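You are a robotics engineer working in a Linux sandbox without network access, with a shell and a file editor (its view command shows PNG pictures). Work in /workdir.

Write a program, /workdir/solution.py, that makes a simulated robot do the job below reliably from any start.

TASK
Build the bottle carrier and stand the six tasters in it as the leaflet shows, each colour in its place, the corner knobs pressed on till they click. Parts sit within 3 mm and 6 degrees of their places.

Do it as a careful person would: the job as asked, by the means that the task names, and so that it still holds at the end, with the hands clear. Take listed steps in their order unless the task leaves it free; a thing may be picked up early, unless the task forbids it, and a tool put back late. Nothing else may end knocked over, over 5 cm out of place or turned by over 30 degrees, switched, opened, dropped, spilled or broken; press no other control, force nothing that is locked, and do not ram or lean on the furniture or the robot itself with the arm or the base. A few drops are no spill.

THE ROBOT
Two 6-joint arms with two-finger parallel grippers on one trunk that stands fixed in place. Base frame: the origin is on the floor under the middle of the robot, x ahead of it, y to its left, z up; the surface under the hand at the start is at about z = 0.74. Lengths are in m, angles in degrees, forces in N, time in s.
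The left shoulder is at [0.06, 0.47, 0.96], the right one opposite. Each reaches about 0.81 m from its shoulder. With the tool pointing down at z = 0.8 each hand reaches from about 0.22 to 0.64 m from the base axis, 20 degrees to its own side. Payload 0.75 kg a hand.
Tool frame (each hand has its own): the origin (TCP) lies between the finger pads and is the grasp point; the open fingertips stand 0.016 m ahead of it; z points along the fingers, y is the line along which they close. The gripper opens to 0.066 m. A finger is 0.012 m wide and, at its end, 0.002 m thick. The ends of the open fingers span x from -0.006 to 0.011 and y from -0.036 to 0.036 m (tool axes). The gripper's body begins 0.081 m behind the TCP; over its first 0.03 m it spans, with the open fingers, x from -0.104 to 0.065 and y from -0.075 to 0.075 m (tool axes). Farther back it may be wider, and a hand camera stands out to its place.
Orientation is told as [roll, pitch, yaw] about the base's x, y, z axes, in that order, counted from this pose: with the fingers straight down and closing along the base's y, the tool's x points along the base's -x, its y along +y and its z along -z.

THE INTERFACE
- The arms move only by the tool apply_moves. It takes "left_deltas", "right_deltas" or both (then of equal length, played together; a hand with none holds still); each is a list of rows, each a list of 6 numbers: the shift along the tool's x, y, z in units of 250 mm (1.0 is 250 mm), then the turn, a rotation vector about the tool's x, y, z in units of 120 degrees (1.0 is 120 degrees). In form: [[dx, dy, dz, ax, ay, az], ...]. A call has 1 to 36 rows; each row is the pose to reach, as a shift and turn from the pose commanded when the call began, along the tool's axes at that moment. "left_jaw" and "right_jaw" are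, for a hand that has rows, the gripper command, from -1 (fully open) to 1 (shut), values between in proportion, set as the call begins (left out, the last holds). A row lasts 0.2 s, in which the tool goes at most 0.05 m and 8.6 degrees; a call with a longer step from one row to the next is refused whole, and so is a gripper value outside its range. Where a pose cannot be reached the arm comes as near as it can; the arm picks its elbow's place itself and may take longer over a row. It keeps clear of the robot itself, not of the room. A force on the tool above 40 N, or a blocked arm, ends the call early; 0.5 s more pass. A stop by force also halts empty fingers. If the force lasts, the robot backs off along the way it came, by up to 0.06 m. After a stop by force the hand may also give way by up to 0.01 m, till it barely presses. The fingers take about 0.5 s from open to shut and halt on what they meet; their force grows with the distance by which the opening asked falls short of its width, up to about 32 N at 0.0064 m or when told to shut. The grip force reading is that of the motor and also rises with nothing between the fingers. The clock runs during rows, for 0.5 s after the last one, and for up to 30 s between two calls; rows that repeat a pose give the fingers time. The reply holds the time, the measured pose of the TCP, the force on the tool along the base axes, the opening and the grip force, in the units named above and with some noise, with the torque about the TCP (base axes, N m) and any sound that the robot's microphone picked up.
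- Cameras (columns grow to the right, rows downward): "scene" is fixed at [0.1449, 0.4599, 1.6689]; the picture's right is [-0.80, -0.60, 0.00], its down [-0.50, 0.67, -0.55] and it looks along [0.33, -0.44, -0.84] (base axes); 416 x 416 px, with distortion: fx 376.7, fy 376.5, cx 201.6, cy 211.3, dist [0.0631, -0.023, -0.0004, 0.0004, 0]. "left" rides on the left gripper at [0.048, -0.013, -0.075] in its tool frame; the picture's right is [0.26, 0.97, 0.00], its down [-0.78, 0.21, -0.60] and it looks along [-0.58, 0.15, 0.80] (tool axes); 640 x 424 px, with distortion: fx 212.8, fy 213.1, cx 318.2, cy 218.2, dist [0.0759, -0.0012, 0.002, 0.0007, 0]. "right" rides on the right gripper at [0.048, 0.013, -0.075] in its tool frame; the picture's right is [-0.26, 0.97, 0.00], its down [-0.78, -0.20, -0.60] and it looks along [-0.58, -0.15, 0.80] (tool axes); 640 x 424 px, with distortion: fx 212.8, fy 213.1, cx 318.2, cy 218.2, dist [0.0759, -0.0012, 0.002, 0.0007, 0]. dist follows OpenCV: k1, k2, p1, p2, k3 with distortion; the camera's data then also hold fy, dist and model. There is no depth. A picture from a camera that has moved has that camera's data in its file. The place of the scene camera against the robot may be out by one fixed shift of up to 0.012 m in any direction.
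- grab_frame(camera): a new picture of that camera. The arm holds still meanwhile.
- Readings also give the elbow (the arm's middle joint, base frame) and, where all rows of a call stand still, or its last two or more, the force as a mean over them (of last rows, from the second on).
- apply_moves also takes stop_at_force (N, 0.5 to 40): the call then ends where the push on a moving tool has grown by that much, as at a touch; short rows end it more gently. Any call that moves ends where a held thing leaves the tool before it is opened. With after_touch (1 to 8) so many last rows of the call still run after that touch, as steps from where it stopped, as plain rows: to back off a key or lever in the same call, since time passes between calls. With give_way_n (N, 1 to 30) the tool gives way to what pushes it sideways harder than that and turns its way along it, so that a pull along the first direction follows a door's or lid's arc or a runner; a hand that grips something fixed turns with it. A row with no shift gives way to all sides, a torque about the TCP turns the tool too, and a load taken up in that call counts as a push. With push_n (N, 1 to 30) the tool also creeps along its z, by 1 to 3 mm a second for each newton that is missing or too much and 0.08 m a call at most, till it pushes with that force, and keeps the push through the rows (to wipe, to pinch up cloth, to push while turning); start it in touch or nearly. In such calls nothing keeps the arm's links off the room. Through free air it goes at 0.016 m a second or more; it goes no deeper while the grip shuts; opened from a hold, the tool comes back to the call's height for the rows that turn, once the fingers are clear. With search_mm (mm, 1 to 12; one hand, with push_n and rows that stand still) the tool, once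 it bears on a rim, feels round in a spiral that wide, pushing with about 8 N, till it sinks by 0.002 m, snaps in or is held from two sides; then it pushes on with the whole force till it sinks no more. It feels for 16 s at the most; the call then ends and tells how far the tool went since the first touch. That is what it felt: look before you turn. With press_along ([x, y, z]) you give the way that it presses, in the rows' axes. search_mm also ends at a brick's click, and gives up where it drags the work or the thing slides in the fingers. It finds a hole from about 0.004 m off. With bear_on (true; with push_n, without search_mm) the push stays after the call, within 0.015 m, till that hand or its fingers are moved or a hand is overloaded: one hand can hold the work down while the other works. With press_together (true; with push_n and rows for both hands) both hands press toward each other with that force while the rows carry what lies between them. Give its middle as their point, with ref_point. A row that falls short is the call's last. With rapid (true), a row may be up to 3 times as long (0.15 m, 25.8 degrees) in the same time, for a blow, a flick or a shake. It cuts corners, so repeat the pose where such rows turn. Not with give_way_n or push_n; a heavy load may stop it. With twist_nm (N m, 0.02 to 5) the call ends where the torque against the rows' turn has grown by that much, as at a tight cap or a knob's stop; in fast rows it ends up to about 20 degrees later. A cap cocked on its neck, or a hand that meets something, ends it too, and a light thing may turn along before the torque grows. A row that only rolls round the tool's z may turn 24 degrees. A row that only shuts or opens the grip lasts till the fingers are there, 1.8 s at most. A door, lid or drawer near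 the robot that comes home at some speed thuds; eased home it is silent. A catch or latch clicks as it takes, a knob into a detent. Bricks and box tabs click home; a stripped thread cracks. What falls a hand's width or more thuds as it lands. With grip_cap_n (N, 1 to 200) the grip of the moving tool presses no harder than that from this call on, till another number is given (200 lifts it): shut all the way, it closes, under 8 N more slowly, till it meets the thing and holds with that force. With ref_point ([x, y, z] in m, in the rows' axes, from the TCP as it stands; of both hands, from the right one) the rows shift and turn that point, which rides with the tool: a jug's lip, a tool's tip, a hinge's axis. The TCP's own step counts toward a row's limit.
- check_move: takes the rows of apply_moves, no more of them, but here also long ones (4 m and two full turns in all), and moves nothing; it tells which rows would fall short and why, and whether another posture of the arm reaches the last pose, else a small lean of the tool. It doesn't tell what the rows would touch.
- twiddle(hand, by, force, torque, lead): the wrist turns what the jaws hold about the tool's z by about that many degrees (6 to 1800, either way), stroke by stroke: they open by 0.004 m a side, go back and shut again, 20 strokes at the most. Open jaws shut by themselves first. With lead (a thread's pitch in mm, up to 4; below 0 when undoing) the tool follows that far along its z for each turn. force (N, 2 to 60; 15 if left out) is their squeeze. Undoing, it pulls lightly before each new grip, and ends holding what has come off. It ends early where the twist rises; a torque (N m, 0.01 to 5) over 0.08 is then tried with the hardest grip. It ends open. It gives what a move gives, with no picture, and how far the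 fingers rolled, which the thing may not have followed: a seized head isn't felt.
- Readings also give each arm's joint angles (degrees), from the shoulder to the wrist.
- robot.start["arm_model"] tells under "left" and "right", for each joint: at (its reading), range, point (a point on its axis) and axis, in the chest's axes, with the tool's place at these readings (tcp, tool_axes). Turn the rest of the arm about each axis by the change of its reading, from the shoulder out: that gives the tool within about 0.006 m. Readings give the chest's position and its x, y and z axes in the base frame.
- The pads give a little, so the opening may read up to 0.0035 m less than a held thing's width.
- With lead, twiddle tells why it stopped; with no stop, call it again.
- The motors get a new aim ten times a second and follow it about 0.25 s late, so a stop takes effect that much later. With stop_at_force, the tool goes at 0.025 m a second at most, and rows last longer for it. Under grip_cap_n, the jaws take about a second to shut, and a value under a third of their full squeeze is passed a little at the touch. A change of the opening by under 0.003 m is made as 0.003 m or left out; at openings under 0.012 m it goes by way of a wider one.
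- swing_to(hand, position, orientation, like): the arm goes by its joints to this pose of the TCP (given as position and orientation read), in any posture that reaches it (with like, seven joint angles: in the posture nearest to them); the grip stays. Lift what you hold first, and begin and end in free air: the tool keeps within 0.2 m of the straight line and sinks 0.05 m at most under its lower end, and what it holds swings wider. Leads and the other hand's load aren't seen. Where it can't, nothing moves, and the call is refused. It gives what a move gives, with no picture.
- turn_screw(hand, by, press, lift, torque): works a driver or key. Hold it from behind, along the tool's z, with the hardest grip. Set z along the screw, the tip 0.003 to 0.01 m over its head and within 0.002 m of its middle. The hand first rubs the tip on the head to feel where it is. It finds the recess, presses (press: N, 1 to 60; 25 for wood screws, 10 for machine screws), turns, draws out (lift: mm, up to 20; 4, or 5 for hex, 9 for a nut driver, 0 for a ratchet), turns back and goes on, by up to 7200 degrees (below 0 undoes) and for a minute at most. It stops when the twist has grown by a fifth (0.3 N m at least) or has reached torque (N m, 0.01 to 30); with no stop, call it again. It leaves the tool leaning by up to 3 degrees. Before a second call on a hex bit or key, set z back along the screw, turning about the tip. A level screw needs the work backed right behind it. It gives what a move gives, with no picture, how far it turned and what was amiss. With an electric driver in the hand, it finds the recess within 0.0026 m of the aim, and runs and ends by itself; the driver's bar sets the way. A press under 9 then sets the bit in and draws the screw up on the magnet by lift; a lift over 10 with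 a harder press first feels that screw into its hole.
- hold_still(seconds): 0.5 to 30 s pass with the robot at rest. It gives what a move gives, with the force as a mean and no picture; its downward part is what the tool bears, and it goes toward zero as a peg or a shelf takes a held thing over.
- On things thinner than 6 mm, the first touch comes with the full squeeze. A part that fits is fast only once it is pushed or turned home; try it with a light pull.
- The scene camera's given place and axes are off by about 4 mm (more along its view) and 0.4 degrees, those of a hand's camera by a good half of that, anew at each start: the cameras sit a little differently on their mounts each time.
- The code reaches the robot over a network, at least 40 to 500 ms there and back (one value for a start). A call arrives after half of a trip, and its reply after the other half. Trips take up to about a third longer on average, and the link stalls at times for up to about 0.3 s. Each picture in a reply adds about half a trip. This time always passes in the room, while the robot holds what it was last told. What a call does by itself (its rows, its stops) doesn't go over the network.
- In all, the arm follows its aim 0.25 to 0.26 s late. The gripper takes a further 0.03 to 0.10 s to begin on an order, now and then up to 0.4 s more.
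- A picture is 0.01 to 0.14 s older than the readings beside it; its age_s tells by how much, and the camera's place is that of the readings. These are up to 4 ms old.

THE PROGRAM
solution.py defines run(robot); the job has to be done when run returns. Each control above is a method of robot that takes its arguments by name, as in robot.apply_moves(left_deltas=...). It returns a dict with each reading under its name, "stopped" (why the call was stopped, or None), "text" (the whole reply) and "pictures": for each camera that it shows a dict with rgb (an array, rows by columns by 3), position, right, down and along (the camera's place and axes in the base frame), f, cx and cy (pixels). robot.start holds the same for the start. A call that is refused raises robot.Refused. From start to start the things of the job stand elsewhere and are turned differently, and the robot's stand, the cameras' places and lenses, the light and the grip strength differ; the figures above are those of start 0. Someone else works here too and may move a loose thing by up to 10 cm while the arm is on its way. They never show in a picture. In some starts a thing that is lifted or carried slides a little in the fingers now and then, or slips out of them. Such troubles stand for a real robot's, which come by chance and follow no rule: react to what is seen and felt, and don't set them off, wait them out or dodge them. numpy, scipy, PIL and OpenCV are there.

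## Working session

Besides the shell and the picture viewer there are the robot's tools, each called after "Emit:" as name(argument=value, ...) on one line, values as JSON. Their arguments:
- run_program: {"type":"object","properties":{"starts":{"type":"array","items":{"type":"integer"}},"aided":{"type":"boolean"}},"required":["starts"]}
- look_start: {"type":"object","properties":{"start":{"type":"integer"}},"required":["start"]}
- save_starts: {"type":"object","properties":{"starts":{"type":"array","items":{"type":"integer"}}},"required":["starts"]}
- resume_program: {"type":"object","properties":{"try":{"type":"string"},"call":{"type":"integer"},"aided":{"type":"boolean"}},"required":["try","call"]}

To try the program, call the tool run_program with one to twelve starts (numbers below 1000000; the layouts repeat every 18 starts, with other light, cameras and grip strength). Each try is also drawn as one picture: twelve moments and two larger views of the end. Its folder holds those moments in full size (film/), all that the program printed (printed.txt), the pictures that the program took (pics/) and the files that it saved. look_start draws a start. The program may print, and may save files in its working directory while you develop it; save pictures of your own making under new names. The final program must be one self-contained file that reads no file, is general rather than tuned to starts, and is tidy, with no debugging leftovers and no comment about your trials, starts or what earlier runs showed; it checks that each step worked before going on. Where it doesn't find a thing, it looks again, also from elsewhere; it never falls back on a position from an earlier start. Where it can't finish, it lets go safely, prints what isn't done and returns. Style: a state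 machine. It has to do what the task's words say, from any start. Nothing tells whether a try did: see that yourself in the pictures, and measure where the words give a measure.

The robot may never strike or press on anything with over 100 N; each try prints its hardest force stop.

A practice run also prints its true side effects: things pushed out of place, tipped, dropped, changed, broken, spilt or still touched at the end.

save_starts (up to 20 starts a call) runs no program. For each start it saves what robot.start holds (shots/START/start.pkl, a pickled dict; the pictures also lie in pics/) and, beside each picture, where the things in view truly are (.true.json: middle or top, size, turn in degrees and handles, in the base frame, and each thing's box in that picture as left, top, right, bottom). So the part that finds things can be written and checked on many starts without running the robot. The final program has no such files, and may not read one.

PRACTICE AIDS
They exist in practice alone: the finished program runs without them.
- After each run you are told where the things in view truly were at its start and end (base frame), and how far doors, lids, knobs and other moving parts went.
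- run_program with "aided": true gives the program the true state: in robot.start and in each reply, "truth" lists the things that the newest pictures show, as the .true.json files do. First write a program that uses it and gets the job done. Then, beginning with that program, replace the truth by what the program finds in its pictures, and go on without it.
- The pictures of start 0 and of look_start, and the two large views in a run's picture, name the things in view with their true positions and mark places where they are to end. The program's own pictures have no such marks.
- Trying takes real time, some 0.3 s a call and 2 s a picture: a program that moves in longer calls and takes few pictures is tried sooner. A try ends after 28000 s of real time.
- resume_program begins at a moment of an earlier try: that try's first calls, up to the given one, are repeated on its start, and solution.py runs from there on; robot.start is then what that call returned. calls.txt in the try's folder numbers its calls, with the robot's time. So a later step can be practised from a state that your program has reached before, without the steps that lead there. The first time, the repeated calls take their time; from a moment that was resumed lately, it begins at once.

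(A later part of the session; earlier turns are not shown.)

```bash
cd /workdir/dev/src; cat 30_vision.py 40_arm.py
```

```text
# ---------------------------------------------------------------- pictures and shape fitting

Fit = namedtuple("Fit", "pose score count information")
BINS = 12
# Hues, and the saturation from which each of them counts as the colour of a bottle.
VIVID = (5, 12, 16, 20, 33, 36, 41, 47, 55, 70, 160, 170), (0.22, 0.45, 0.55, 1, 1, 0.55, 0.42, 0.33, 0.26, 0.2, 0.16, 1)


def table_grid(step, heights, left=0.66):
    """Points at these heights over the part of the table that the arms can work on, indexed by x, y and height."""
    axes = np.arange(0.16, 0.80, step), np.arange(-0.56, left, step), TABLE + np.atleast_1d(heights)
    return np.stack(np.meshgrid(*axes, indexing="ij"), -1)


class Shot:
    """A picture of a hand camera, with the arm's joints and opening at that moment."""

    def __init__(self, arm, picture, joints):
        self.arm, self.joints, self.opening = arm, joints, arm.opening
        self.rgb = cv2.convertScaleAbs(np.ascontiguousarray(picture["rgb"]), alpha=arm.gain)
        self.size = np.array(self.rgb.shape[1::-1])
        self.focal = np.array([picture["f"], picture.get("fy", picture["f"])])
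        self.centre = np.array([picture["cx"], picture["cy"]]) - 0.45
        self.lens = np.array(picture.get("dist", np.zeros(5)), float)
        self.correction, self.screens = np.eye(4), []

    @property
    def pose(self):
        return self.correction @ self.arm.camera(self.joints)

    @property
    def tool(self):
        return self.arm.tool(self.joints)

    @cached_property
    def light(self):
        return (self.rgb.astype(np.float32) / 255) ** 2.2

    @cached_property
    def free(self):
        """Where the fingers don't cover the picture."""
        covered = np.zeros(self.rgb.shape[:2], np.uint8)
        for corners, side in product(FINGER, (-1, 1)):
            corners = (corners + [0, self.opening / 2, 0]) * [1, side, 1]
            points = np.linspace(corners[:, None], corners[None], 5).reshape(-1, 3)
            points = carry(inverse(self.arm.mount), points)
            hull = cv2.convexHull(self.project(points[points[:, 2] > 5 * MM]).astype(np.float32))
            cv2.fillConvexPoly(covered, np.round(hull).astype(np.int32), 1)
        return cv2.dilate(covered, np.ones((11, 11), np.uint8)) == 0

    @cached_property
    def colours(self):
        """Masks of the colours that matter, judged against the table's grey."""
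        rgb = cv2.GaussianBlur(self.rgb.astype(np.float32), (0, 0), 0.7) + 1
        seen, shown = self.sample(rgb, table_grid(0.01, 0))
        grey = seen[shown & (seen.min(-1) > 0.8 * seen.max(-1)) & (seen.max(-1) > 100)]
        white = np.median(grey, axis=0) if len(grey) > 40 else np.full(3, 190)
        hue, saturation, value = cv2.split(cv2.cvtColor(rgb / white.astype(np.float32), cv2.COLOR_RGB2HSV))
        hue = np.where(hue > 330, hue - 360, hue)
        vivid = (value > 0.3) & (saturation > np.interp(hue, *VIVID))
        return {"vivid": vivid, "red": vivid & (hue < 20), "yellow": vivid & (hue > 33) & (hue < 47),
                "green": vivid & (hue > 85),
                "base": (hue > 18) & (hue < 35) & (saturation > 0.24) & (saturation < 0.7) & (value > 0.62),
                "wood": (hue > 30) & (hue < 65) & (saturation > 0.1) & (value > 0.6) & ~vivid,
                "dark": np.clip((0.85 - value) / 0.35, 0, 1) * (saturation * value < 0.3) * ~vivid,
                "table": (saturation < np.interp(value, (0.8, 1.05), (0.13, 0.06))) & (value > 0.55)}

    def only(self, colour):
        """The same picture with nothing left in it but the mask of one colour."""
        plain = copy(self)
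        plain.light = cv2.GaussianBlur(self.colours[colour].astype(np.float32), (0, 0), 1.5)[..., None].repeat(3, 2)
        return plain

    def project(self, points):
        """Pixels of points given in the camera's frame."""
        depth = np.maximum(points[..., 2], MM)
        x, y = np.clip(points[..., 0] / depth, -6, 6), np.clip(points[..., 1] / depth, -6, 6)
        k1, k2, p1, p2, k3 = self.lens
        r = np.minimum(x * x + y * y, 6)
        scale = 1 + r * (k1 + r * (k2 + r * k3))
        return np.stack([x * scale + 2 * p1 * x * y + p2 * (r + 2 * x * x),
                         y * scale + 2 * p2 * x * y + p1 * (r + 2 * y * y)], -1) * self.focal + self.centre

    def shows(self, pixels, border=4):
        inside = ((pixels > border) & (pixels < self.size - 1 - border)).all(-1)
        return inside & self.at(self.free, pixels)

    def at(self, image, pixels):
        index = np.clip(np.rint(pixels).astype(int), 0, self.size - 1)
        return image[index[..., 1], index[..., 0]]

    def sample(self, image, points):
        """The image's values at points of the room, and whether the picture shows those points."""
        pixels = self.project(carry(inverse(self.pose), points))
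        return self.at(image, pixels), self.shows(pixels)

    def contour(self, shape, pose, others=()):
        """The shape's visible edge points, with their pixels and normals in the picture."""
        local = inverse(self.pose) @ pose
        eye = inverse(local)[:3, 3]
        points, tangents = shape.outline(eye)
        pixels = self.project(carry(local, points))
        step = self.project(carry(local, points + 0.1 * MM * tangents)) - pixels
        keep = np.flatnonzero(self.shows(pixels) & (np.linalg.norm(step, axis=1) > 0.02))
        keep = keep[~shape.hides(points[keep], eye)]
        keep = keep[~hidden(carry(pose, points[keep]), self.pose[:3, 3], [*others, *self.screens])]
        return points[keep], pixels[keep], unit(step[keep])[:, ::-1] * [-1, 1]

    def edges_near(self, pixels, normals, reach):
        """How far along its normal the likeliest edge lies from each pixel, and how clear it is (0 to 1)."""
        steps = np.arange(-reach - 1, reach + 1.01, 0.5)
        profile = 0
        for aside in (-1.5, 0, 1.5):
            grid = (pixels + aside * normals[:, ::-1] * [-1, 1])[:, None] + steps[:, None] * normals[:, None]
            profile = profile + cv2.remap(self.light, grid.astype(np.float32), None, cv2.INTER_CUBIC,
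                                          borderMode=cv2.BORDER_REPLICATE) / 3
        slope = np.linalg.norm(profile[:, 2:] - profile[:, :-2], axis=2)
        slope *= 9 / (profile.mean((1, 2))[:, None] + 0.02) ** 0.55
        before, middle, after = slope[:, :-2], slope[:, 1:-1], slope[:, 2:]
        steps = steps[2:-2]
        merit = np.minimum(middle, 1.5) * np.exp(-0.5 * (steps / (0.6 * reach)) ** 2)
        merit *= (middle >= before) & (middle > after)
        best = np.arange(len(pixels)), merit.argmax(1)
        fine = 0.25 * (before - after)[best] / np.minimum((before - 2 * middle + after)[best], -1e-6)
        return steps[best[1]] + np.clip(fine, -0.5, 0.5), np.minimum(middle[best], 1) * (merit[best] > 0)

    def edge_maps(self):
        """For each direction of the normal, how much nearer each pixel is to such an edge than its surroundings."""
        image = self.rgb.astype(np.float32)
        dx, dy = cv2.Sobel(image, -1, 1, 0) / 4, cv2.Sobel(image, -1, 0, 1) / 4
        xx, xy, yy = (dx * dx).sum(2), (dx * dy).sum(2), (dy * dy).sum(2)
        size, angle = np.sqrt(xx + yy), 0.5 * np.arctan2(2 * xy, xx - yy)
        strength = size / (size + 20) * self.free
        maps = [cv2.GaussianBlur((strength * np.cos(angle - k * np.pi / BINS) ** 12).astype(np.float32), (0, 0), 1.2)
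                for k in range(BINS)]
        return np.array([image - 0.6 * cv2.blur(image, (21, 21)) for image in maps])


def share(shots, colour, points, unless=None):
    """For each point, in what share of the pictures that show it it has the colour; few pictures count for less."""
    total, count = 0, 0.5
    for shot in shots:
        pixels = shot.project(carry(inverse(shot.pose), points))
        shown = shot.shows(pixels) & ~shot.at(shot.colours[unless], pixels) if unless else shot.shows(pixels)
        total, count = total + shot.at(shot.colours[colour], pixels) * shown, count + shown
    return total / count


def fit(shape, pose, shots, doubt, reaches=(4, 3, 2, 2), others=(), expected=None):
    """Moves the shape till its edges lie on those in the pictures.

    doubt tells how far, in its own axes, the shape may be from the expected pose.
    """
    expected = pose if expected is None else expected
    probes = motion(np.vstack([np.zeros(6), 1e-5 * np.eye(6)]))
    cameras = [inverse(shot.pose) for shot in shots]
    for reach in reaches:
        views = []
        for shot, camera in zip(shots, cameras):
            points, pixels, normals = shot.contour(shape, pose, others)
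            if len(points):
                offsets, clarity = shot.edges_near(pixels, normals, reach)
                views.append((shot, camera, points, normals, pixels + offsets[:, None] * normals, clarity))
        if not views:
            return Fit(pose, 0.0, 0, np.zeros((6, 6)))
        clarity = np.concatenate([view[-1] for view in views])
        play = np.concatenate([shape.play(points) * shot.focal[0] / carry(camera @ pose, points)[:, Z]
                               for shot, camera, points, *_ in views])
        scatter = np.hypot(0.22 * reach, play)
        for _ in range(3):
            misses = np.hstack([((shot.project(carry(camera @ pose @ probes, points)) - goals) * normals).sum(-1)
                                for shot, camera, points, normals, goals, _ in views])
            slopes = (misses[1:] - misses[0]) / 1e-5
            weighted = slopes * clarity * 0.44 ** 2 / (scatter ** 2 + misses[0] ** 2)
            information = weighted @ slopes.T
            pull = weighted @ misses[0] + gap(expected, pose) / doubt ** 2
            pose = pose @ motion(-np.linalg.solve(information + np.diag(doubt ** -2), pull))
    return Fit(pose, (clarity * (np.abs(misses[0]) < np.hypot(0.9, play))).mean(), len(clarity), information)


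def search(shape, pose, shots, axes, others=(), best=3):
    """The likeliest poses on a grid about this one; axes maps each axis of a motion to its trial values."""
    grid = np.zeros([len(values) for values in axes.values()] + [6])
    for axis, values in zip(axes, np.meshgrid(*axes.values(), indexing="ij")):
        grid[..., axis] = values
    poses = pose @ motion(grid.reshape(-1, 6))
    merit = np.zeros(len(poses))
    for shot in shots:
        points, _, normals = shot.contour(shape, pose, others)
        every = max(1, len(points) // 200)
        points, normals = points[::every], normals[::every]
        bins = np.rint(np.arctan2(normals[:, 1], normals[:, 0]) / np.pi * BINS).astype(int) % BINS
        pixels = shot.project(carry(inverse(shot.pose) @ poses, points))
        index = np.clip(np.rint(pixels).astype(int), 0, shot.size - 1)
        merit += every * (shot.edge_maps()[bins, index[..., 1], index[..., 0]] * shot.shows(pixels)).sum(1)
    peaks = np.flatnonzero(merit >= ndimage.maximum_filter(merit.reshape(grid.shape[:-1]), 3).ravel())
    return poses[peaks[np.argsort(-merit[peaks])[:best]]]


def span(limit, step):
    count = round(limit / step)
    return np.arange(-count, count + 1) * step


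def merit_of(found):
    return found.score * found.count / (found.count + 30)


def best_of(fits):
    return max(fits, key=merit_of)


def clearest(shots, shape, pose, count):
    """The pictures that show the most of the shape."""
    def seen(shot):
        return shot.sample(shot.free, carry(pose, shape.skin))[1].mean() ** 2 / distance(shot.pose, pose)
    return sorted(shots, key=seen)[-count:]


# ---------------------------------------------------------------- the arms

UPPER_ARM, FOREARM, HAND, BEND = np.hypot(0.3, 0.06), 0.3, 0.1997, np.arctan2(0.06, 0.3)
# The joints' ranges: those that plans keep to, and those that no move may leave.
PLANNED = np.array([[-120, -70, 27, -150, 14, -168], [120, 65, 160, 150, 120, 168]]) * DEG
POSSIBLE = np.array([[-170, -100, 14, -172, 4, -174], [170, 70, 172, 172, 125, 174]]) * DEG
STIFFNESS = np.array([87, 258, 240, 45, 94, 17])
OPEN, REACH, OVERHEAD = 0.066, 0.598, TABLE + 0.135
# How far joint offsets, the shoulder's place and the camera's seat may be from what the readings assume.
ERROR_DOUBT = np.r_[np.array([0.7, 0.5, 0.5, 2.5, 2.5, 2.5]) * DEG, np.array([8, 3, 3]) * MM, spread(2.5, 0.25)]


class Arm:
    """One arm: its kinematics, the errors of its readings, and moves that allow for sag and friction."""

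    def __init__(self, robot, side):
        self.robot, self.side = robot, side
        self.sign = 1 if side == "left" else -1
        self.shoulder = np.array([0.06, 0.47 * self.sign, 0.96])
        self.seat = shift(47.7 * MM, -12.6 * MM * self.sign, -75.1 * MM) \
            @ turn(Z, (90.04 - 14.82 * self.sign) * DEG) @ turn(X, -36.62 * DEG)
        self.parking = shift(0.24, self.shoulder[Y], 1.04) @ DOWN
        self.errors = np.zeros(15)
        self.sag_error, self.lag_error = np.zeros((2, 6))
        self.camera_offsets, self.highlights = [], [np.percentile(robot.start["pictures"][side]["rgb"], 90)]
        self.aim, self.load, self.clicked = None, [], False
        self.note(robot.start)

    # ---- kinematics

    def forward(self, joints):
        waist, shoulder, elbow, twist, pitch, roll = np.moveaxis(joints, -1, 0)
        return (shift(*self.shoulder) @ turn(Z, waist) @ turn(Y, shoulder + BEND) @ shift(z=UPPER_ARM)
                @ turn(Y, elbow - BEND) @ shift(z=FOREARM) @ turn(Z, twist) @ turn(Y, pitch) @ turn(Z, roll)
                @ shift(z=HAND))

    def backward(self, pose):
        x, y, z = np.moveaxis(pose[..., :3, 3] - HAND * pose[..., :3, 2] - self.shoulder, -1, 0)
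        bend = np.arccos(np.clip((x * x + y * y + z * z - UPPER_ARM ** 2 - FOREARM ** 2)
                                 / (2 * UPPER_ARM * FOREARM), -1, 1))
        waist = np.arctan2(y, x)
        lean = np.arctan2(np.hypot(x, y), z) - np.arctan2(FOREARM * np.sin(bend), UPPER_ARM + FOREARM * np.cos(bend))
        rest = inverse(turn(Z, waist) @ turn(Y, lean + bend)) @ pose
        return np.stack([waist, lean - BEND, bend + BEND, np.arctan2(rest[..., 1, 2], rest[..., 0, 2]),
                         np.arccos(np.clip(rest[..., 2, 2], -1, 1)), np.arctan2(rest[..., 2, 1], -rest[..., 2, 0])], -1)

    def tool(self, joints=None):
        """Where the tool truly is at these joint readings."""
        return shift(*self.errors[6:9]) @ self.forward((self.joints if joints is None else joints) + self.errors[:6])

    @property
    def mount(self):
        return self.seat @ motion(self.errors[9:])

    def camera(self, joints):
        return self.tool(joints) @ self.mount

    def solve(self, pose):
        """The joint readings at which the tool is truly at the pose."""
        return self.backward(shift(*-self.errors[6:9]) @ pose) - self.errors[:6]

    def leeway(self, pose, limits=PLANNED):
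        """How far the joints stay from their limits at the pose; below 0 it is out of reach."""
        joints = self.solve(pose)
        return np.minimum(joints - limits[0], limits[1] - joints).min(-1)

    def stretch(self, pose):
        """The way from the shoulder to the wrist at the pose."""
        return pose[..., :3, 3] - HAND * pose[..., :3, 2] - self.shoulder - self.errors[6:9]

    def raised(self, pose, heights):
        """The pose lifted by the heights, and drawn in where the arm is too short for that."""
        poses = shift(z=heights) @ pose
        way = self.stretch(poses)
        most = np.maximum(REACH, np.linalg.norm(self.stretch(pose), axis=-1)) ** 2 - way[..., Z] ** 2
        keep = np.minimum(np.sqrt(np.maximum(most, 0)) / np.hypot(way[..., X], way[..., Y]), 1)
        return shift((keep - 1) * way[..., X], (keep - 1) * way[..., Y]) @ poses

    def viewpoint(self, point, away, yaw, lean=0, sway=0):
        """A tool pose above everything that points at the point; no farther away or more aslant than it has to be."""
        outward = np.arctan2(*(point - self.shoulder)[1::-1])
        roll = np.clip((yaw - outward + np.pi) % (2 * np.pi) - np.pi, -150 * DEG, 150 * DEG)
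        leans, aways = (grid.ravel() for grid in np.meshgrid(np.linspace(lean, 60 * DEG, 25), away + np.arange(12) / 100))
        poses = (shift(*point) @ turn(Z, outward) @ turn(Y, -leans) @ turn(X, sway) @ turn(Z, roll) @ DOWN
                 @ shift(z=-aways))
        able = (self.leeway(poses) > 3 * DEG) & (carry(poses, self.points)[..., Z].min(-1) > OVERHEAD - 0.01)
        return poses[able.argmax()] if able.any() else None

    def sag(self, joints):
        """How far the joints hang beyond their aim, and how far friction lets them trail it."""
        reach = UPPER_ARM * np.sin(joints[1] + BEND) + FOREARM * np.sin(joints[1] + joints[2])
        lever = (turn(Y, joints[1] + joints[2]) @ turn(Z, joints[3]) @ turn(Y, joints[4]))[0, 2]
        return (np.array([0, 2.3 * reach, 0.4, 0, 0.37 * lever, 0]) * DEG + self.sag_error,
                np.array([0.24, 1.5 * reach, 0.33, 0.1, 0.1, 0.27]) * DEG + self.lag_error)

    # ---- readings and pictures

    def listen(self, reply):
        sounds = [line for line in reply.get("text", "").splitlines() if line.startswith("heard")]
        self.clicked |= any("snap" in sound or "click" in sound for sound in sounds)
        return reply

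    def note(self, reply):
        self.reply = self.listen(reply)
        turned = Rotation.from_euler("xyz", reply[self.side + "_orientation"], degrees=True).as_matrix()
        self.read = frame(turned, reply[self.side + "_position"]) @ DOWN
        self.joints = self.backward(self.read)
        self.opening = reply[self.side + "_gripper_width"]

    @property
    def gain(self):
        """By how much this camera's pictures are brightened."""
        return float(np.clip(205 / np.median(self.highlights), 1, 4))

    def picture(self):
        picture = self.listen(self.robot.grab_frame(camera=self.side))["pictures"][self.side]
        self.highlights.append(np.percentile(picture["rgb"], 90))
        axes = Rotation.from_matrix(np.transpose([picture["right"], picture["down"], picture["along"]]))
        read = frame(axes.as_matrix(), picture["position"]) @ inverse(self.seat)
        self.camera_offsets.append(self.read[:3, 3] - read[:3, 3])
        return Shot(self, picture, self.backward(shift(*np.median(self.camera_offsets, axis=0)) @ read))

    # ---- moves

    def swing(self, joints):
        """Goes to the joints in one sweep, which also tells the motors' aim again."""
        self.aim = joints - self.sag(joints)[0]
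        pose = self.forward(self.aim)
        angles = Rotation.from_matrix((pose @ DOWN)[:3, :3]).as_euler("xyz", degrees=True)
        posture = np.insert(joints / DEG * [-self.sign, 1, 1, -self.sign, 1, -self.sign], 2, 0)
        self.note(self.robot.swing_to(hand=self.side, position=pose[:3, 3].tolist(),
                                      orientation=angles.tolist(), like=posture.tolist()))

    def send(self, aims, slack=spread(35, 9)):
        """Gives the motors these aims, one row or more for each; slack is how far the tool may stay from them."""
        path = np.array([self.aim, *aims])
        while True:
            steps = gap(self.forward(path[:-1]), self.forward(path[1:])) / spread(48, 8.3)
            long = np.flatnonzero(np.linalg.norm(steps.reshape(-1, 2, 3), axis=2).max(1) > 1)
            if not len(long):
                break
            path = np.insert(path, long + 1, (path[long] + path[long + 1]) / 2, axis=0)
        for first in range(1, len(path), 36):
            part = path[first:first + 36]
            rows = gap(self.forward(self.aim), self.forward(part)) / spread(250, 120)
            self.note(self.robot.apply_moves(**{self.side + "_deltas": rows.tolist()}))
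            self.aim = part[-1]
            short = np.abs(gap(self.forward(self.aim + self.sag(self.aim)[0]), self.read) / slack).max() > 1
            if self.reply["stopped"] or short:
                self.aim = self.joints
                raise Trouble(f"the {self.side} arm didn't get there: {self.reply['stopped'] or 'it fell short'}")

    def follow(self, path, learn=True):
        """Goes through the joint readings of the path, then centres the aims in the friction band."""
        aims, last, way = [], self.joints, np.zeros(6)
        for joints in path:
            moving = np.abs(joints - last) > 0.02 * DEG
            way, last = np.where(moving, np.sign(joints - last), way), np.where(moving, joints, last)
            sag, lag = self.sag(joints)
            aims.append(np.where(way, joints - sag + way * lag, self.aim))
        self.send(aims + 2 * aims[-1:] + [aims[-1] - way * lag])
        if learn:
            miss = np.clip(self.joints - path[-1], -0.5 * DEG, 0.5 * DEG)
            self.sag_error += 0.15 * miss * np.abs(way)
            self.lag_error -= 0.07 * miss * way

    def line(self, goal, pace=0.02, learn=True):
        """Moves the tool straight to the goal, by pace in each row."""
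        start = self.tool()
        step = gap(start, goal)
        count = int(max(np.linalg.norm(step[:3]), np.linalg.norm(step[3:]) * 0.2) / pace) + 1
        poses = start @ motion(np.outer(np.arange(1, count + 1) / count, step))
        if self.leeway(poses, POSSIBLE).min() < 0:
            raise Trouble(f"the {self.side} arm can't reach along the line")
        self.follow(self.solve(poses), learn)

    def settle(self, goal, tolerance):
        """Moves straight to the goal, and again while the pads are farther from it than the tolerance."""
        for _ in range(4):
            self.line(goal, pace=0.012)
            miss = distance(self.tool() @ PAD, goal @ PAD)
            if miss > 9 * MM:
                raise Trouble(f"something is in the {self.side} hand's way")
            if miss < tolerance:
                return

    @property
    def points(self):
        """Points all over the hand and what it holds, in the tool frame."""
        return np.vstack([hand_points(OPEN), *self.load])

    def way_up(self, pose, pace=0.025):
        """Joint readings that take the hand from the pose to above everything."""
        height = max(OVERHEAD - carry(pose, self.points)[:, Z].min(), 0)
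        return self.solve(self.raised(pose, np.linspace(0, height, int(height / pace) + 2)))

    def way_to(self, goal):
        """Joint readings that take the hand up, over everything and down to the goal."""
        up, down = self.way_up(self.tool()), self.way_up(goal)[::-1]
        count = int(np.abs((down[0] - up[-1]) * [2, 2, 1.6, 1, 1, 0.9]).max() / (6 * DEG)) + 3
        across = up[-1] + np.outer(0.5 - 0.5 * np.cos(np.linspace(0, np.pi, count)), down[0] - up[-1])[1:-1]
        for _ in range(3):
            lowest = carry(self.tool(across), self.points)[..., Z].min(-1)
            across[:, 1] -= np.maximum(OVERHEAD - lowest, 0) / 0.5
        return np.vstack([up[1:], across, down])

    def travel(self, goal):
        self.follow(self.way_to(goal))

    def jaws(self, opening):
        """Opens the fingers to a width or, with 0, grips; returns the opening reached."""
        command = {self.side + "_deltas": [[0] * 6] * 3, self.side + "_jaw": float(1 - 2 * min(opening / OPEN, 1))}
        self.note(self.robot.apply_moves(**command))
        return self.opening

    def crossing(self, entry, point):
        """How the joints' errors show at a point of the tool, once the shoulder has dipped it to the entry's height.

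        Returns the joints at the entry pose, how the point rises with each, and its six errors for each.
        """
        target = self.solve(entry)
        slopes = gap(self.tool(target) @ point, self.tool(target + 1e-4 * np.eye(6)) @ point) / 1e-4
        rise = slopes[:, :3] @ (entry @ point)[Z, :3]
        return target, rise, slopes - np.outer(rise / rise[1], slopes[1])

    def poised(self, entry, point, tolerance):
        target, _, slopes = self.crossing(entry, point)
        return np.linalg.norm((self.joints - target) @ slopes / tolerance) < 1

    def take_aim(self, entry, point, tolerance, lift):
        """Poises the tool over the entry pose, so that a dip of the shoulder alone takes the point through it.

        Only the waist turns smoothly; the other joints move in small jumps, so they are drawn back and set anew
        till they happen to stop well. tolerance is the error allowed in each of the point's six axes.
        """
        target, rise, slopes = self.crossing(entry, point)
        slopes, joint_axes = slopes / tolerance, np.eye(6)
        above = target + joint_axes[1] * lift / rise[1]
        if np.abs(self.joints - above).max() > 0.6 * DEG:
            self.follow([above + joint_axes[1] * 4 * MM / rise[1], above])
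        for count in range(12):
            miss = (self.joints - target) @ slopes
            if np.linalg.norm(miss) < 1 + count / 24:
                return
            cures = []
            for joint in (0, 2, 3, 4, 5):
                free = sorted({0, joint})
                step = np.linalg.lstsq(slopes[free].T, -miss, rcond=None)[0] @ joint_axes[free]
                cures.append((np.linalg.norm(miss + step @ slopes) + 0.45 * (joint > 0), joint, step))
            _, joint, step = min(cures, key=lambda cure: cure[0])
            back = joint_axes[joint] * np.sign(rise[joint]) * CHANCE.uniform(0.7, 1.3) * DEG * (joint > 0)
            self.follow([self.joints + step + back, self.joints + step])

    def dip(self, depth, point):
        """Lowers a point of the tool by the shoulder alone."""
        rise = self.crossing(self.tool(), point)[1][1]
        self.follow(self.joints - np.outer(np.linspace(0, depth, 6)[1:] / rise, np.eye(6)[1]), learn=False)

    def press(self, joints, force, point):
        """Has a point of the tool, which bears on something at these joints, push with a force given in the base frame."""
        places = (self.tool(joints + 1e-4 * np.vstack([np.zeros(6), np.eye(6)])) @ point)[:, :3, 3]
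        torques = (places[1:] - places[0]) @ force / 1e-4
        sag, lag = self.sag(joints)
        aim = joints - sag + torques / STIFFNESS + np.clip(torques / STIFFNESS, -lag, lag)
        self.send([*np.linspace(self.aim, aim, 5)[1:], aim], slack=np.inf)
```

```bash
cd /workdir/dev/src; cat 50_calibration.py 60_finding.py
```

```text
# ---------------------------------------------------------------- calibration

Sighting = namedtuple("Sighting", "arm joints seen weight spot")


def weight_of(information, floor):
    """The matrix that turns an error of a fitted pose into standard deviations."""
    return np.linalg.cholesky(np.linalg.inv(np.linalg.inv(information + np.eye(6)) + np.diag(floor ** 2))).T


class Calibration:
    """Estimates the errors of both arms from the fingers and the base as their cameras see them."""

    def __init__(self, arms):
        self.arms, self.fingers, self.sightings, self.spots = arms, {}, [], []

    def see_fingers(self, shots):
        """Finds the fingers in the mean of some pictures, where they stand out against a blurred room."""
        mean = copy(shots[0])
        mean.light, mean.free = np.mean([shot.light for shot in shots], axis=0), np.ones(mean.rgb.shape[:2], bool)
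        edges = FINGER_EDGES + [0, mean.opening / 2, 0]
        shape = Wires(np.vstack([edges, edges * [1, -1, 1]]))
        found = best_of(fit(shape, mean.tool @ shift(x, y), [mean], spread(5, 0.4), (12, 8, 5, 3, 2, 2))
                        for x, y in product(span(4 * MM, 4 * MM), repeat=2))
        if found.score < 0.6:
            raise Trouble(f"the {mean.arm.side} camera doesn't show its fingers clearly")
        mount = inverse(found.pose) @ mean.pose
        self.fingers[mean.arm] = mount, weight_of(found.information, spread(0.15, 0.05))
        mean.arm.errors[9:] = gap(mean.arm.seat, mount)

    def new_spot(self, pose):
        """From now on the base stands near this pose."""
        self.spots.append([pose[0, 3], pose[1, 3], heading(pose)])

    @property
    def base(self):
        return on_table(*self.spots[-1])

    def see_base(self, shot, found):
        pose = min((found.pose, found.pose @ turn(Z, np.pi)), key=lambda p: np.abs(gap(self.base, p)[5]))
        flip = np.kron(np.eye(2), (inverse(pose) @ found.pose)[:3, :3])
        self.sightings.append(Sighting(shot.arm, shot.joints, inverse(shot.pose) @ pose,
                                       weight_of(flip @ found.information @ flip, spread(0.35, 0.15)),
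                                       len(self.spots) - 1))

    def update(self):
        """Solves for the errors and for where the base stood; drops sightings that don't agree with the rest."""
        start = np.r_[np.ravel([arm.errors for arm in self.arms]), np.ravel(self.spots)]
        scale = np.r_[ERROR_DOUBT, ERROR_DOUBT, np.tile([5 * MM, 5 * MM, DEG], len(self.spots))]
        misses = self.misses(least_squares(self.misses, start, x_scale=scale, loss="soft_l1", f_scale=1.5).x)
        worst = np.linalg.norm(misses[:6 * len(self.sightings)].reshape(-1, 6), axis=1)
        if worst.max(initial=0) > 12:
            del self.sightings[worst.argmax()]
            self.update()

    def misses(self, values):
        for arm, errors in zip(self.arms, values[:30].reshape(2, 15)):
            arm.errors = errors.copy()
        self.spots = values[30:].reshape(-1, 3).tolist()
        rows = np.zeros((len(self.sightings), 6))
        for arm in self.arms:
            own = [i for i, sighting in enumerate(self.sightings) if sighting.arm is arm]
            if own:
                joints, seen, weight, spot = map(np.array, zip(*(self.sightings[i][1:] for i in own)))
                errors = gap(arm.camera(joints) @ seen, on_table(*np.array(self.spots)[spot].T))
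                rows[own] = (weight @ errors[..., None])[..., 0]
        fingers = [weight @ gap(inverse(mount), inverse(arm.mount)) for arm, (mount, weight) in self.fingers.items()]
        return np.r_[rows.ravel(), np.ravel(fingers), values[:30] / np.tile(ERROR_DOUBT, 2)]



# ---------------------------------------------------------------- finding things

FLAT = spread((20, 20, 1), (0.3, 0.3, 5))
ROUND = spread(10, (25, 25, 0.01))


def peaks(merit, size, count):
    """Indices of the highest local maxima."""
    tops = np.argwhere(merit >= ndimage.maximum_filter(merit, size))
    return tops[np.argsort(-merit[tuple(tops.T)])[:count]]


def slab_guesses(shots, slab, colours, count=3, others=()):
    """Poses at which a patch of the slab's size and colours lies on the table, apart from the other things."""
    step, half = 5 * MM, slab.high[0]
    grid = table_grid(step, half[2])[:, :, 0]
    inner = np.minimum(sum(share(shots, colour, grid) for colour in colours), 1)
    for shape, pose in others:
        inner[shape.clearance(carry(inverse(pose), grid)) < 0.02] = 0
    table = share(shots, "table", grid)
    x, y = np.meshgrid(span(0.22, step), span(0.22, step), indexing="ij")
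    yaws, merit = np.arange(0, np.pi, 5 * DEG), []
    for yaw in yaws:
        out = np.maximum(np.abs(x * np.cos(yaw) + y * np.sin(yaw)) - half[0],
                         np.abs(y * np.cos(yaw) - x * np.sin(yaw)) - half[1])
        inside, around = (cv2.filter2D(image, -1, mask / mask.sum(), borderType=cv2.BORDER_CONSTANT)
                          for image, mask in ((inner, out < 0), (table, (out > 0) & (out < 0.025))))
        merit.append(inside * np.sqrt(np.maximum(around, 0)))
    return [on_table(*grid[i, j, :2], yaws[k]) for k, i, j in peaks(np.array(merit), (9, 11, 11), count)]


def fit_base_loosely(shot, guesses=()):
    """The base in one picture of a camera whose pose may be off by some degrees.

    The best fits so far are jolted and fitted anew, to get them off edges that are only nearly right.
    """
    doubt, eye, mask = spread(20, 5), shot.pose[:3, 3], shot.only("base")
    guesses = [*guesses, *(guess @ turn(Z, angle) for guess in slab_guesses([shot], BASE, ("base",))
                           for angle in span(25 * DEG, 25 * DEG))]
    fits = [fit(BASE, fit(BASE, guess, [mask], doubt, (16, 10, 6)).pose, [shot], doubt, (8, 5, 3, 2))
            for guess in guesses]
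    for count in range(90):
        fits.sort(key=merit_of, reverse=True)
        if fits[0].score > 0.82 and fits[0].count > 200 and count > 8:
            break
        pose, jolt = fits[min(CHANCE.geometric(0.5), len(fits)) - 1].pose, CHANCE.normal(size=7) * CHANCE.uniform(0.3, 1.5)
        pose = shift(*0.05 * jolt[6] * (pose[:3, 3] - eye)) @ pose @ motion(jolt[:6] * spread(3, 2.5))
        fits.append(fit(BASE, pose, [shot], doubt, (10, 6, 4, 2, 2)))
    return best_of(fits)


def find_base(shots):
    """Where the base stands, roughly; None unless one picture shows it clearly or two agree on it."""
    for guess in slab_guesses(shots, BASE, ("base",)):
        headings = []
        for shot in clearest(shots, BASE, guess, 3)[::-1]:
            found = fit_base_loosely(shot)
            if found.score > 0.7 and found.count > 150 and distance(found.pose, guess) < 0.09 and upright(found.pose):
                if found.score > 0.82 or any(abs(np.sin(heading(found.pose) - other)) < 0.1 for other in headings):
                    return on_table(*guess[:2, 3], heading(found.pose))
                headings.append(heading(found.pose))
    return None


def find_rack(shots, rack):
    """The rack, given as one shape with the boards in it."""
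    fits = []
    for guess, half_turns in product(slab_guesses(shots, RACK, ("wood", "base", "dark"), 2), (0, 1)):
        guess = guess @ turn(Z, half_turns * np.pi)
        views = clearest(shots, rack, guess, 4)
        axes = {X: span(16 * MM, 4 * MM), Y: span(24 * MM, 2 * MM), 5: span(4.5 * DEG, 1.5 * DEG)}
        fits.append(fit(rack, search(rack, guess, views, axes)[0], views, FLAT))
    return best_of(fits)


def find_tray(shots, others):
    guesses = [guess @ turn(Z, angle) for guess in slab_guesses(shots, TRAY, ("wood", "vivid"), 3, others)
               for angle in (0, np.pi / 2)]
    return best_of(fit(TRAY, guess, clearest(shots, TRAY, guess, 8), FLAT, (14, 10, 7, 5, 3, 2)) for guess in guesses)


def table_outline(shots):
    """The corners of the table top, as far as the arms can work on it."""
    grid = table_grid(4 * MM, 0)[:, :, 0]
    grey = ndimage.binary_opening(share(shots, "table", grid, unless="vivid") > 0.5, np.ones((3, 3)))
    labels, _ = ndimage.label(grey)
    large = np.bincount(labels.ravel())[labels] > 150
    return cv2.convexHull(grid[grey & large][:, :2].astype(np.float32))[:, 0].astype(float)


def inside(outline, points):
    """How far within the convex outline the points lie."""
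    inward = unit(np.roll(outline, -1, 0) - outline)[:, ::-1] * [-1, 1]
    return (points[..., :2] @ inward.T - (outline * inward).sum(1)).min(-1)


def rings(*sizes):
    """Points on circles about z, each given as (radius, z) in mm."""
    return np.array([(r * np.cos(a), r * np.sin(a), z) for r, z in sizes for a in np.arange(6) * 60 * DEG]) * MM


def axes_at(*slopes, step):
    """Directions all round, at these angles from straight up; all in degrees."""
    return [(turn(Z, yaw * DEG) @ turn(Y, slope * DEG))[:3, 2]
            for slope in slopes for yaw in range(0, 360 if slope % 180 else 1, step)]


def fit_bottle(guess, shots, others=()):
    """A bottle near the guess; a lying one is tried both ways round."""
    views = clearest(shots, BOTTLE, guess, 7)
    masks = [shot.only("vivid") for shot in views]
    rough = [fit(BOTTLE.plain, guess @ turn(X, flip), masks, ROUND, (10, 6, 4), others).pose
             for flip in ((0,) if upright(guess) else (0, np.pi))]
    return best_of(fit(BOTTLE, pose @ shift(z=slip), views, ROUND, (4, 3, 2), others)
                   for pose, slip in product(rough, span(4 * MM, 4 * MM)))


def colour_of(pose, shots):
    """The name of the bottle at this pose, by its colour; None if little of it is vivid at all."""
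    points = carry(pose, rings((12, -10), (12, 5), (6, 40)))
    colour = max(("red", "yellow", "green"), key=lambda colour: share(shots, colour, points).mean())
    return f"{colour} bottle" if share(shots, "vivid", points).mean() > 0.5 else None


def find_bottles(shots, others, count):
    """Fits of the likeliest bottles that are not among the other things."""
    step = 6 * MM
    grid = table_grid(step, np.arange(0, 0.125, step), 0.3)
    evidence = share(shots, "vivid", grid) ** 2
    core = rings((15, -30), (15, -15), (15, 0), (15, 14), (7, 28), (7, 42))
    shell = rings((30, -25), (30, 5), (22, 42), (8, -55), (8, 57))
    found, taken, others = [], list(others), list(others)
    for _ in range(count + 3):
        if len(found) == count:
            break
        for shape, pose in taken:
            evidence[shape.clearance(carry(inverse(pose), grid)) < step] = 0
        smooth = ndimage.uniform_filter(evidence, 3)
        middles, trials = grid[smooth >= 0.75 * smooth.max()], []
        for axis in axes_at(0, 68, 90, 102, step=15):
            within, around = (ndimage.map_coordinates(
                evidence, ((middles[:, None] + carry(along(axis, 0 * UP), points) - grid[0, 0, 0]) / step).T,
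                order=1).mean(0) for points in (core, shell))
            merit = within - 0.6 * around
            trials.append((merit.max(), along(axis, middles[merit.argmax()])))
        guess = max(trials, key=lambda trial: trial[0])[1]
        bottle = fit_bottle(guess, shots, others)
        taken = [(BOTTLE, guess), (BOTTLE, bottle.pose)]
        if bottle.score > 0.45 and colour_of(bottle.pose, shots):
            found.append(bottle)
            others.append((BOTTLE, bottle.pose))
    return found


def open_views(shots, shape, pose, others, count):
    """The clearest of the pictures in which none of the other things hides the shape's middle."""
    views = [shot for shot in shots if not hidden(pose[None, :3, 3], shot.pose[:3, 3], others)[0]]
    return clearest(views or shots, shape, pose, count)


def hover(shape, pose, others):
    """How far the shape is from touching the table or one of the other things."""
    points = carry(pose, shape.skin)
    return min([points[:, 2].min() - TABLE]
               + [other.clearance(carry(inverse(place), points)).min() for other, place in others])


def fit_knob(middle, shots, others):
    """A knob near this point, however it lies."""
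    near = [(shape, pose) for shape, pose in others if shape.clearance(carry(inverse(pose), middle[None])) < 0.04]
    views = open_views(shots, KNOB, frame(position=middle), [other for other in others if other[0] is not TRAY], 6)
    masks = [shot.only("dark") for shot in views]
    middle = fit(KNOB.plain, frame(position=middle), masks, spread(10, 0.01), (10, 6)).pose[:3, 3]

    def merit(found):
        return found.score + 0.04 * found.pose[2, 2] - 40 * abs(hover(KNOB, found.pose, near))

    rough = [fit(KNOB.plain, along(axis, middle), masks, spread(10, (4, 4, 0.01)), (6, 4))
             for axis in axes_at(0, 35, 90, step=30)]
    rough = sorted((fit(KNOB, found.pose, views, ROUND, (4, 3)) for found in rough), key=merit)
    return max((fit(KNOB, found.pose @ turn(X, flip), views, ROUND, (3, 2, 2), near)
                for found in rough[-3:] for flip in (0, np.pi)), key=merit)


def find_knobs(shots, others, outline, count):
    """Fits of the likeliest knobs that are not among the other things."""
    grid = table_grid(3 * MM, np.arange(8, 24, 5) * MM, 0.3)
    dark = share(shots, "dark", grid, unless="vivid")
    merit = ndimage.uniform_filter(dark, (7, 7, 1)) - 0.8 * ndimage.uniform_filter(dark, (17, 17, 1))
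    merit[inside(outline, grid) < 0] = 0
    found = []
    for middle in grid[tuple(peaks(merit, 7, count + 8).T)]:
        known = others + [(KNOB, knob.pose) for knob in found]
        if len(found) < count and all(shape.clearance(carry(inverse(pose), middle[None]))[0] > 3 * MM
                                      for shape, pose in known if shape is not TRAY):
            knob = fit_knob(middle, shots, others)
            if knob.score > 0.5:
                found.append(knob)
    return found


def refit(shape, pose, shots, doubt, others=(), enough=0.7):
    """A thing that should be near the pose; it is sought a little farther where it doesn't show clearly there."""
    found = fit(shape, pose, shots, doubt, (5, 3, 2, 2), others)
    if found.score < enough:
        axes = {X: span(10 * MM, MM), Y: span(10 * MM, MM), 5: span(min(1.5 * doubt[5], 6 * DEG), DEG)}
        found = best_of([found] + [fit(shape, guess, shots, doubt, others=others)
                                   for guess in search(shape, pose, shots, axes, others)])
    return found


def between_pads(pose):
    """The nearest pose, in the tool frame, in which a thing's middle plane is that of the fingers."""
    return shift(pose[X, 3], 0, pose[Z, 3]) @ turn(Y, np.arctan2(-pose[X, Z], -pose[Z, Z])) @ DOWN


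def fit_held(shape, in_hand, shots, others, margin):
    """The held thing, in the tool frame of the first picture's arm.

    It counts as having slid or pivoted where that fits better by the margin.
    """
    tool = shots[0].tool
    pads, held = tool @ PAD, Group([(shape, inverse(PAD) @ between_pads(in_hand))])
    doubt = spread((3, 0.15, 5), (0.3, 6, 0.15)) if isinstance(shape, Boxes) else spread((3, 0.4, 5), (2, 6, 0.01))
    if len(shots) > 1:
        still = fit(held, pads, shots, np.minimum(doubt, spread(1, 1)), (3, 2, 2), others)
        axes = {X: span(8 * MM, 2 * MM), Z: span(16 * MM, MM), 4: span(24 * DEG, DEG)}
        rough = search(held, pads, shots[1:], axes, others, 4)
    else:
        still = fit(held, pads, shots, np.minimum(doubt, spread(0.1, 0.05)), (2,), others)
        rough = sorted((fit(held, shift(z=-slide) @ pads @ turn(Y, pivot), shots, doubt, (4,), others, pads)
                        for slide, pivot in product((0, 5 * MM, 10 * MM), span(15 * DEG, 3 * DEG))), key=merit_of)
        rough = [found.pose for found in rough[-6:]]
    found = best_of(fit(held, pose, shots, doubt, (3, 2, 2), others, pads) for pose in rough)
    if found.score < still.score + margin:
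        if len(shots) == 1:
            return still._replace(pose=in_hand)
        found = still
    return found._replace(pose=inverse(tool) @ found.pose @ held.members[0][1])
```

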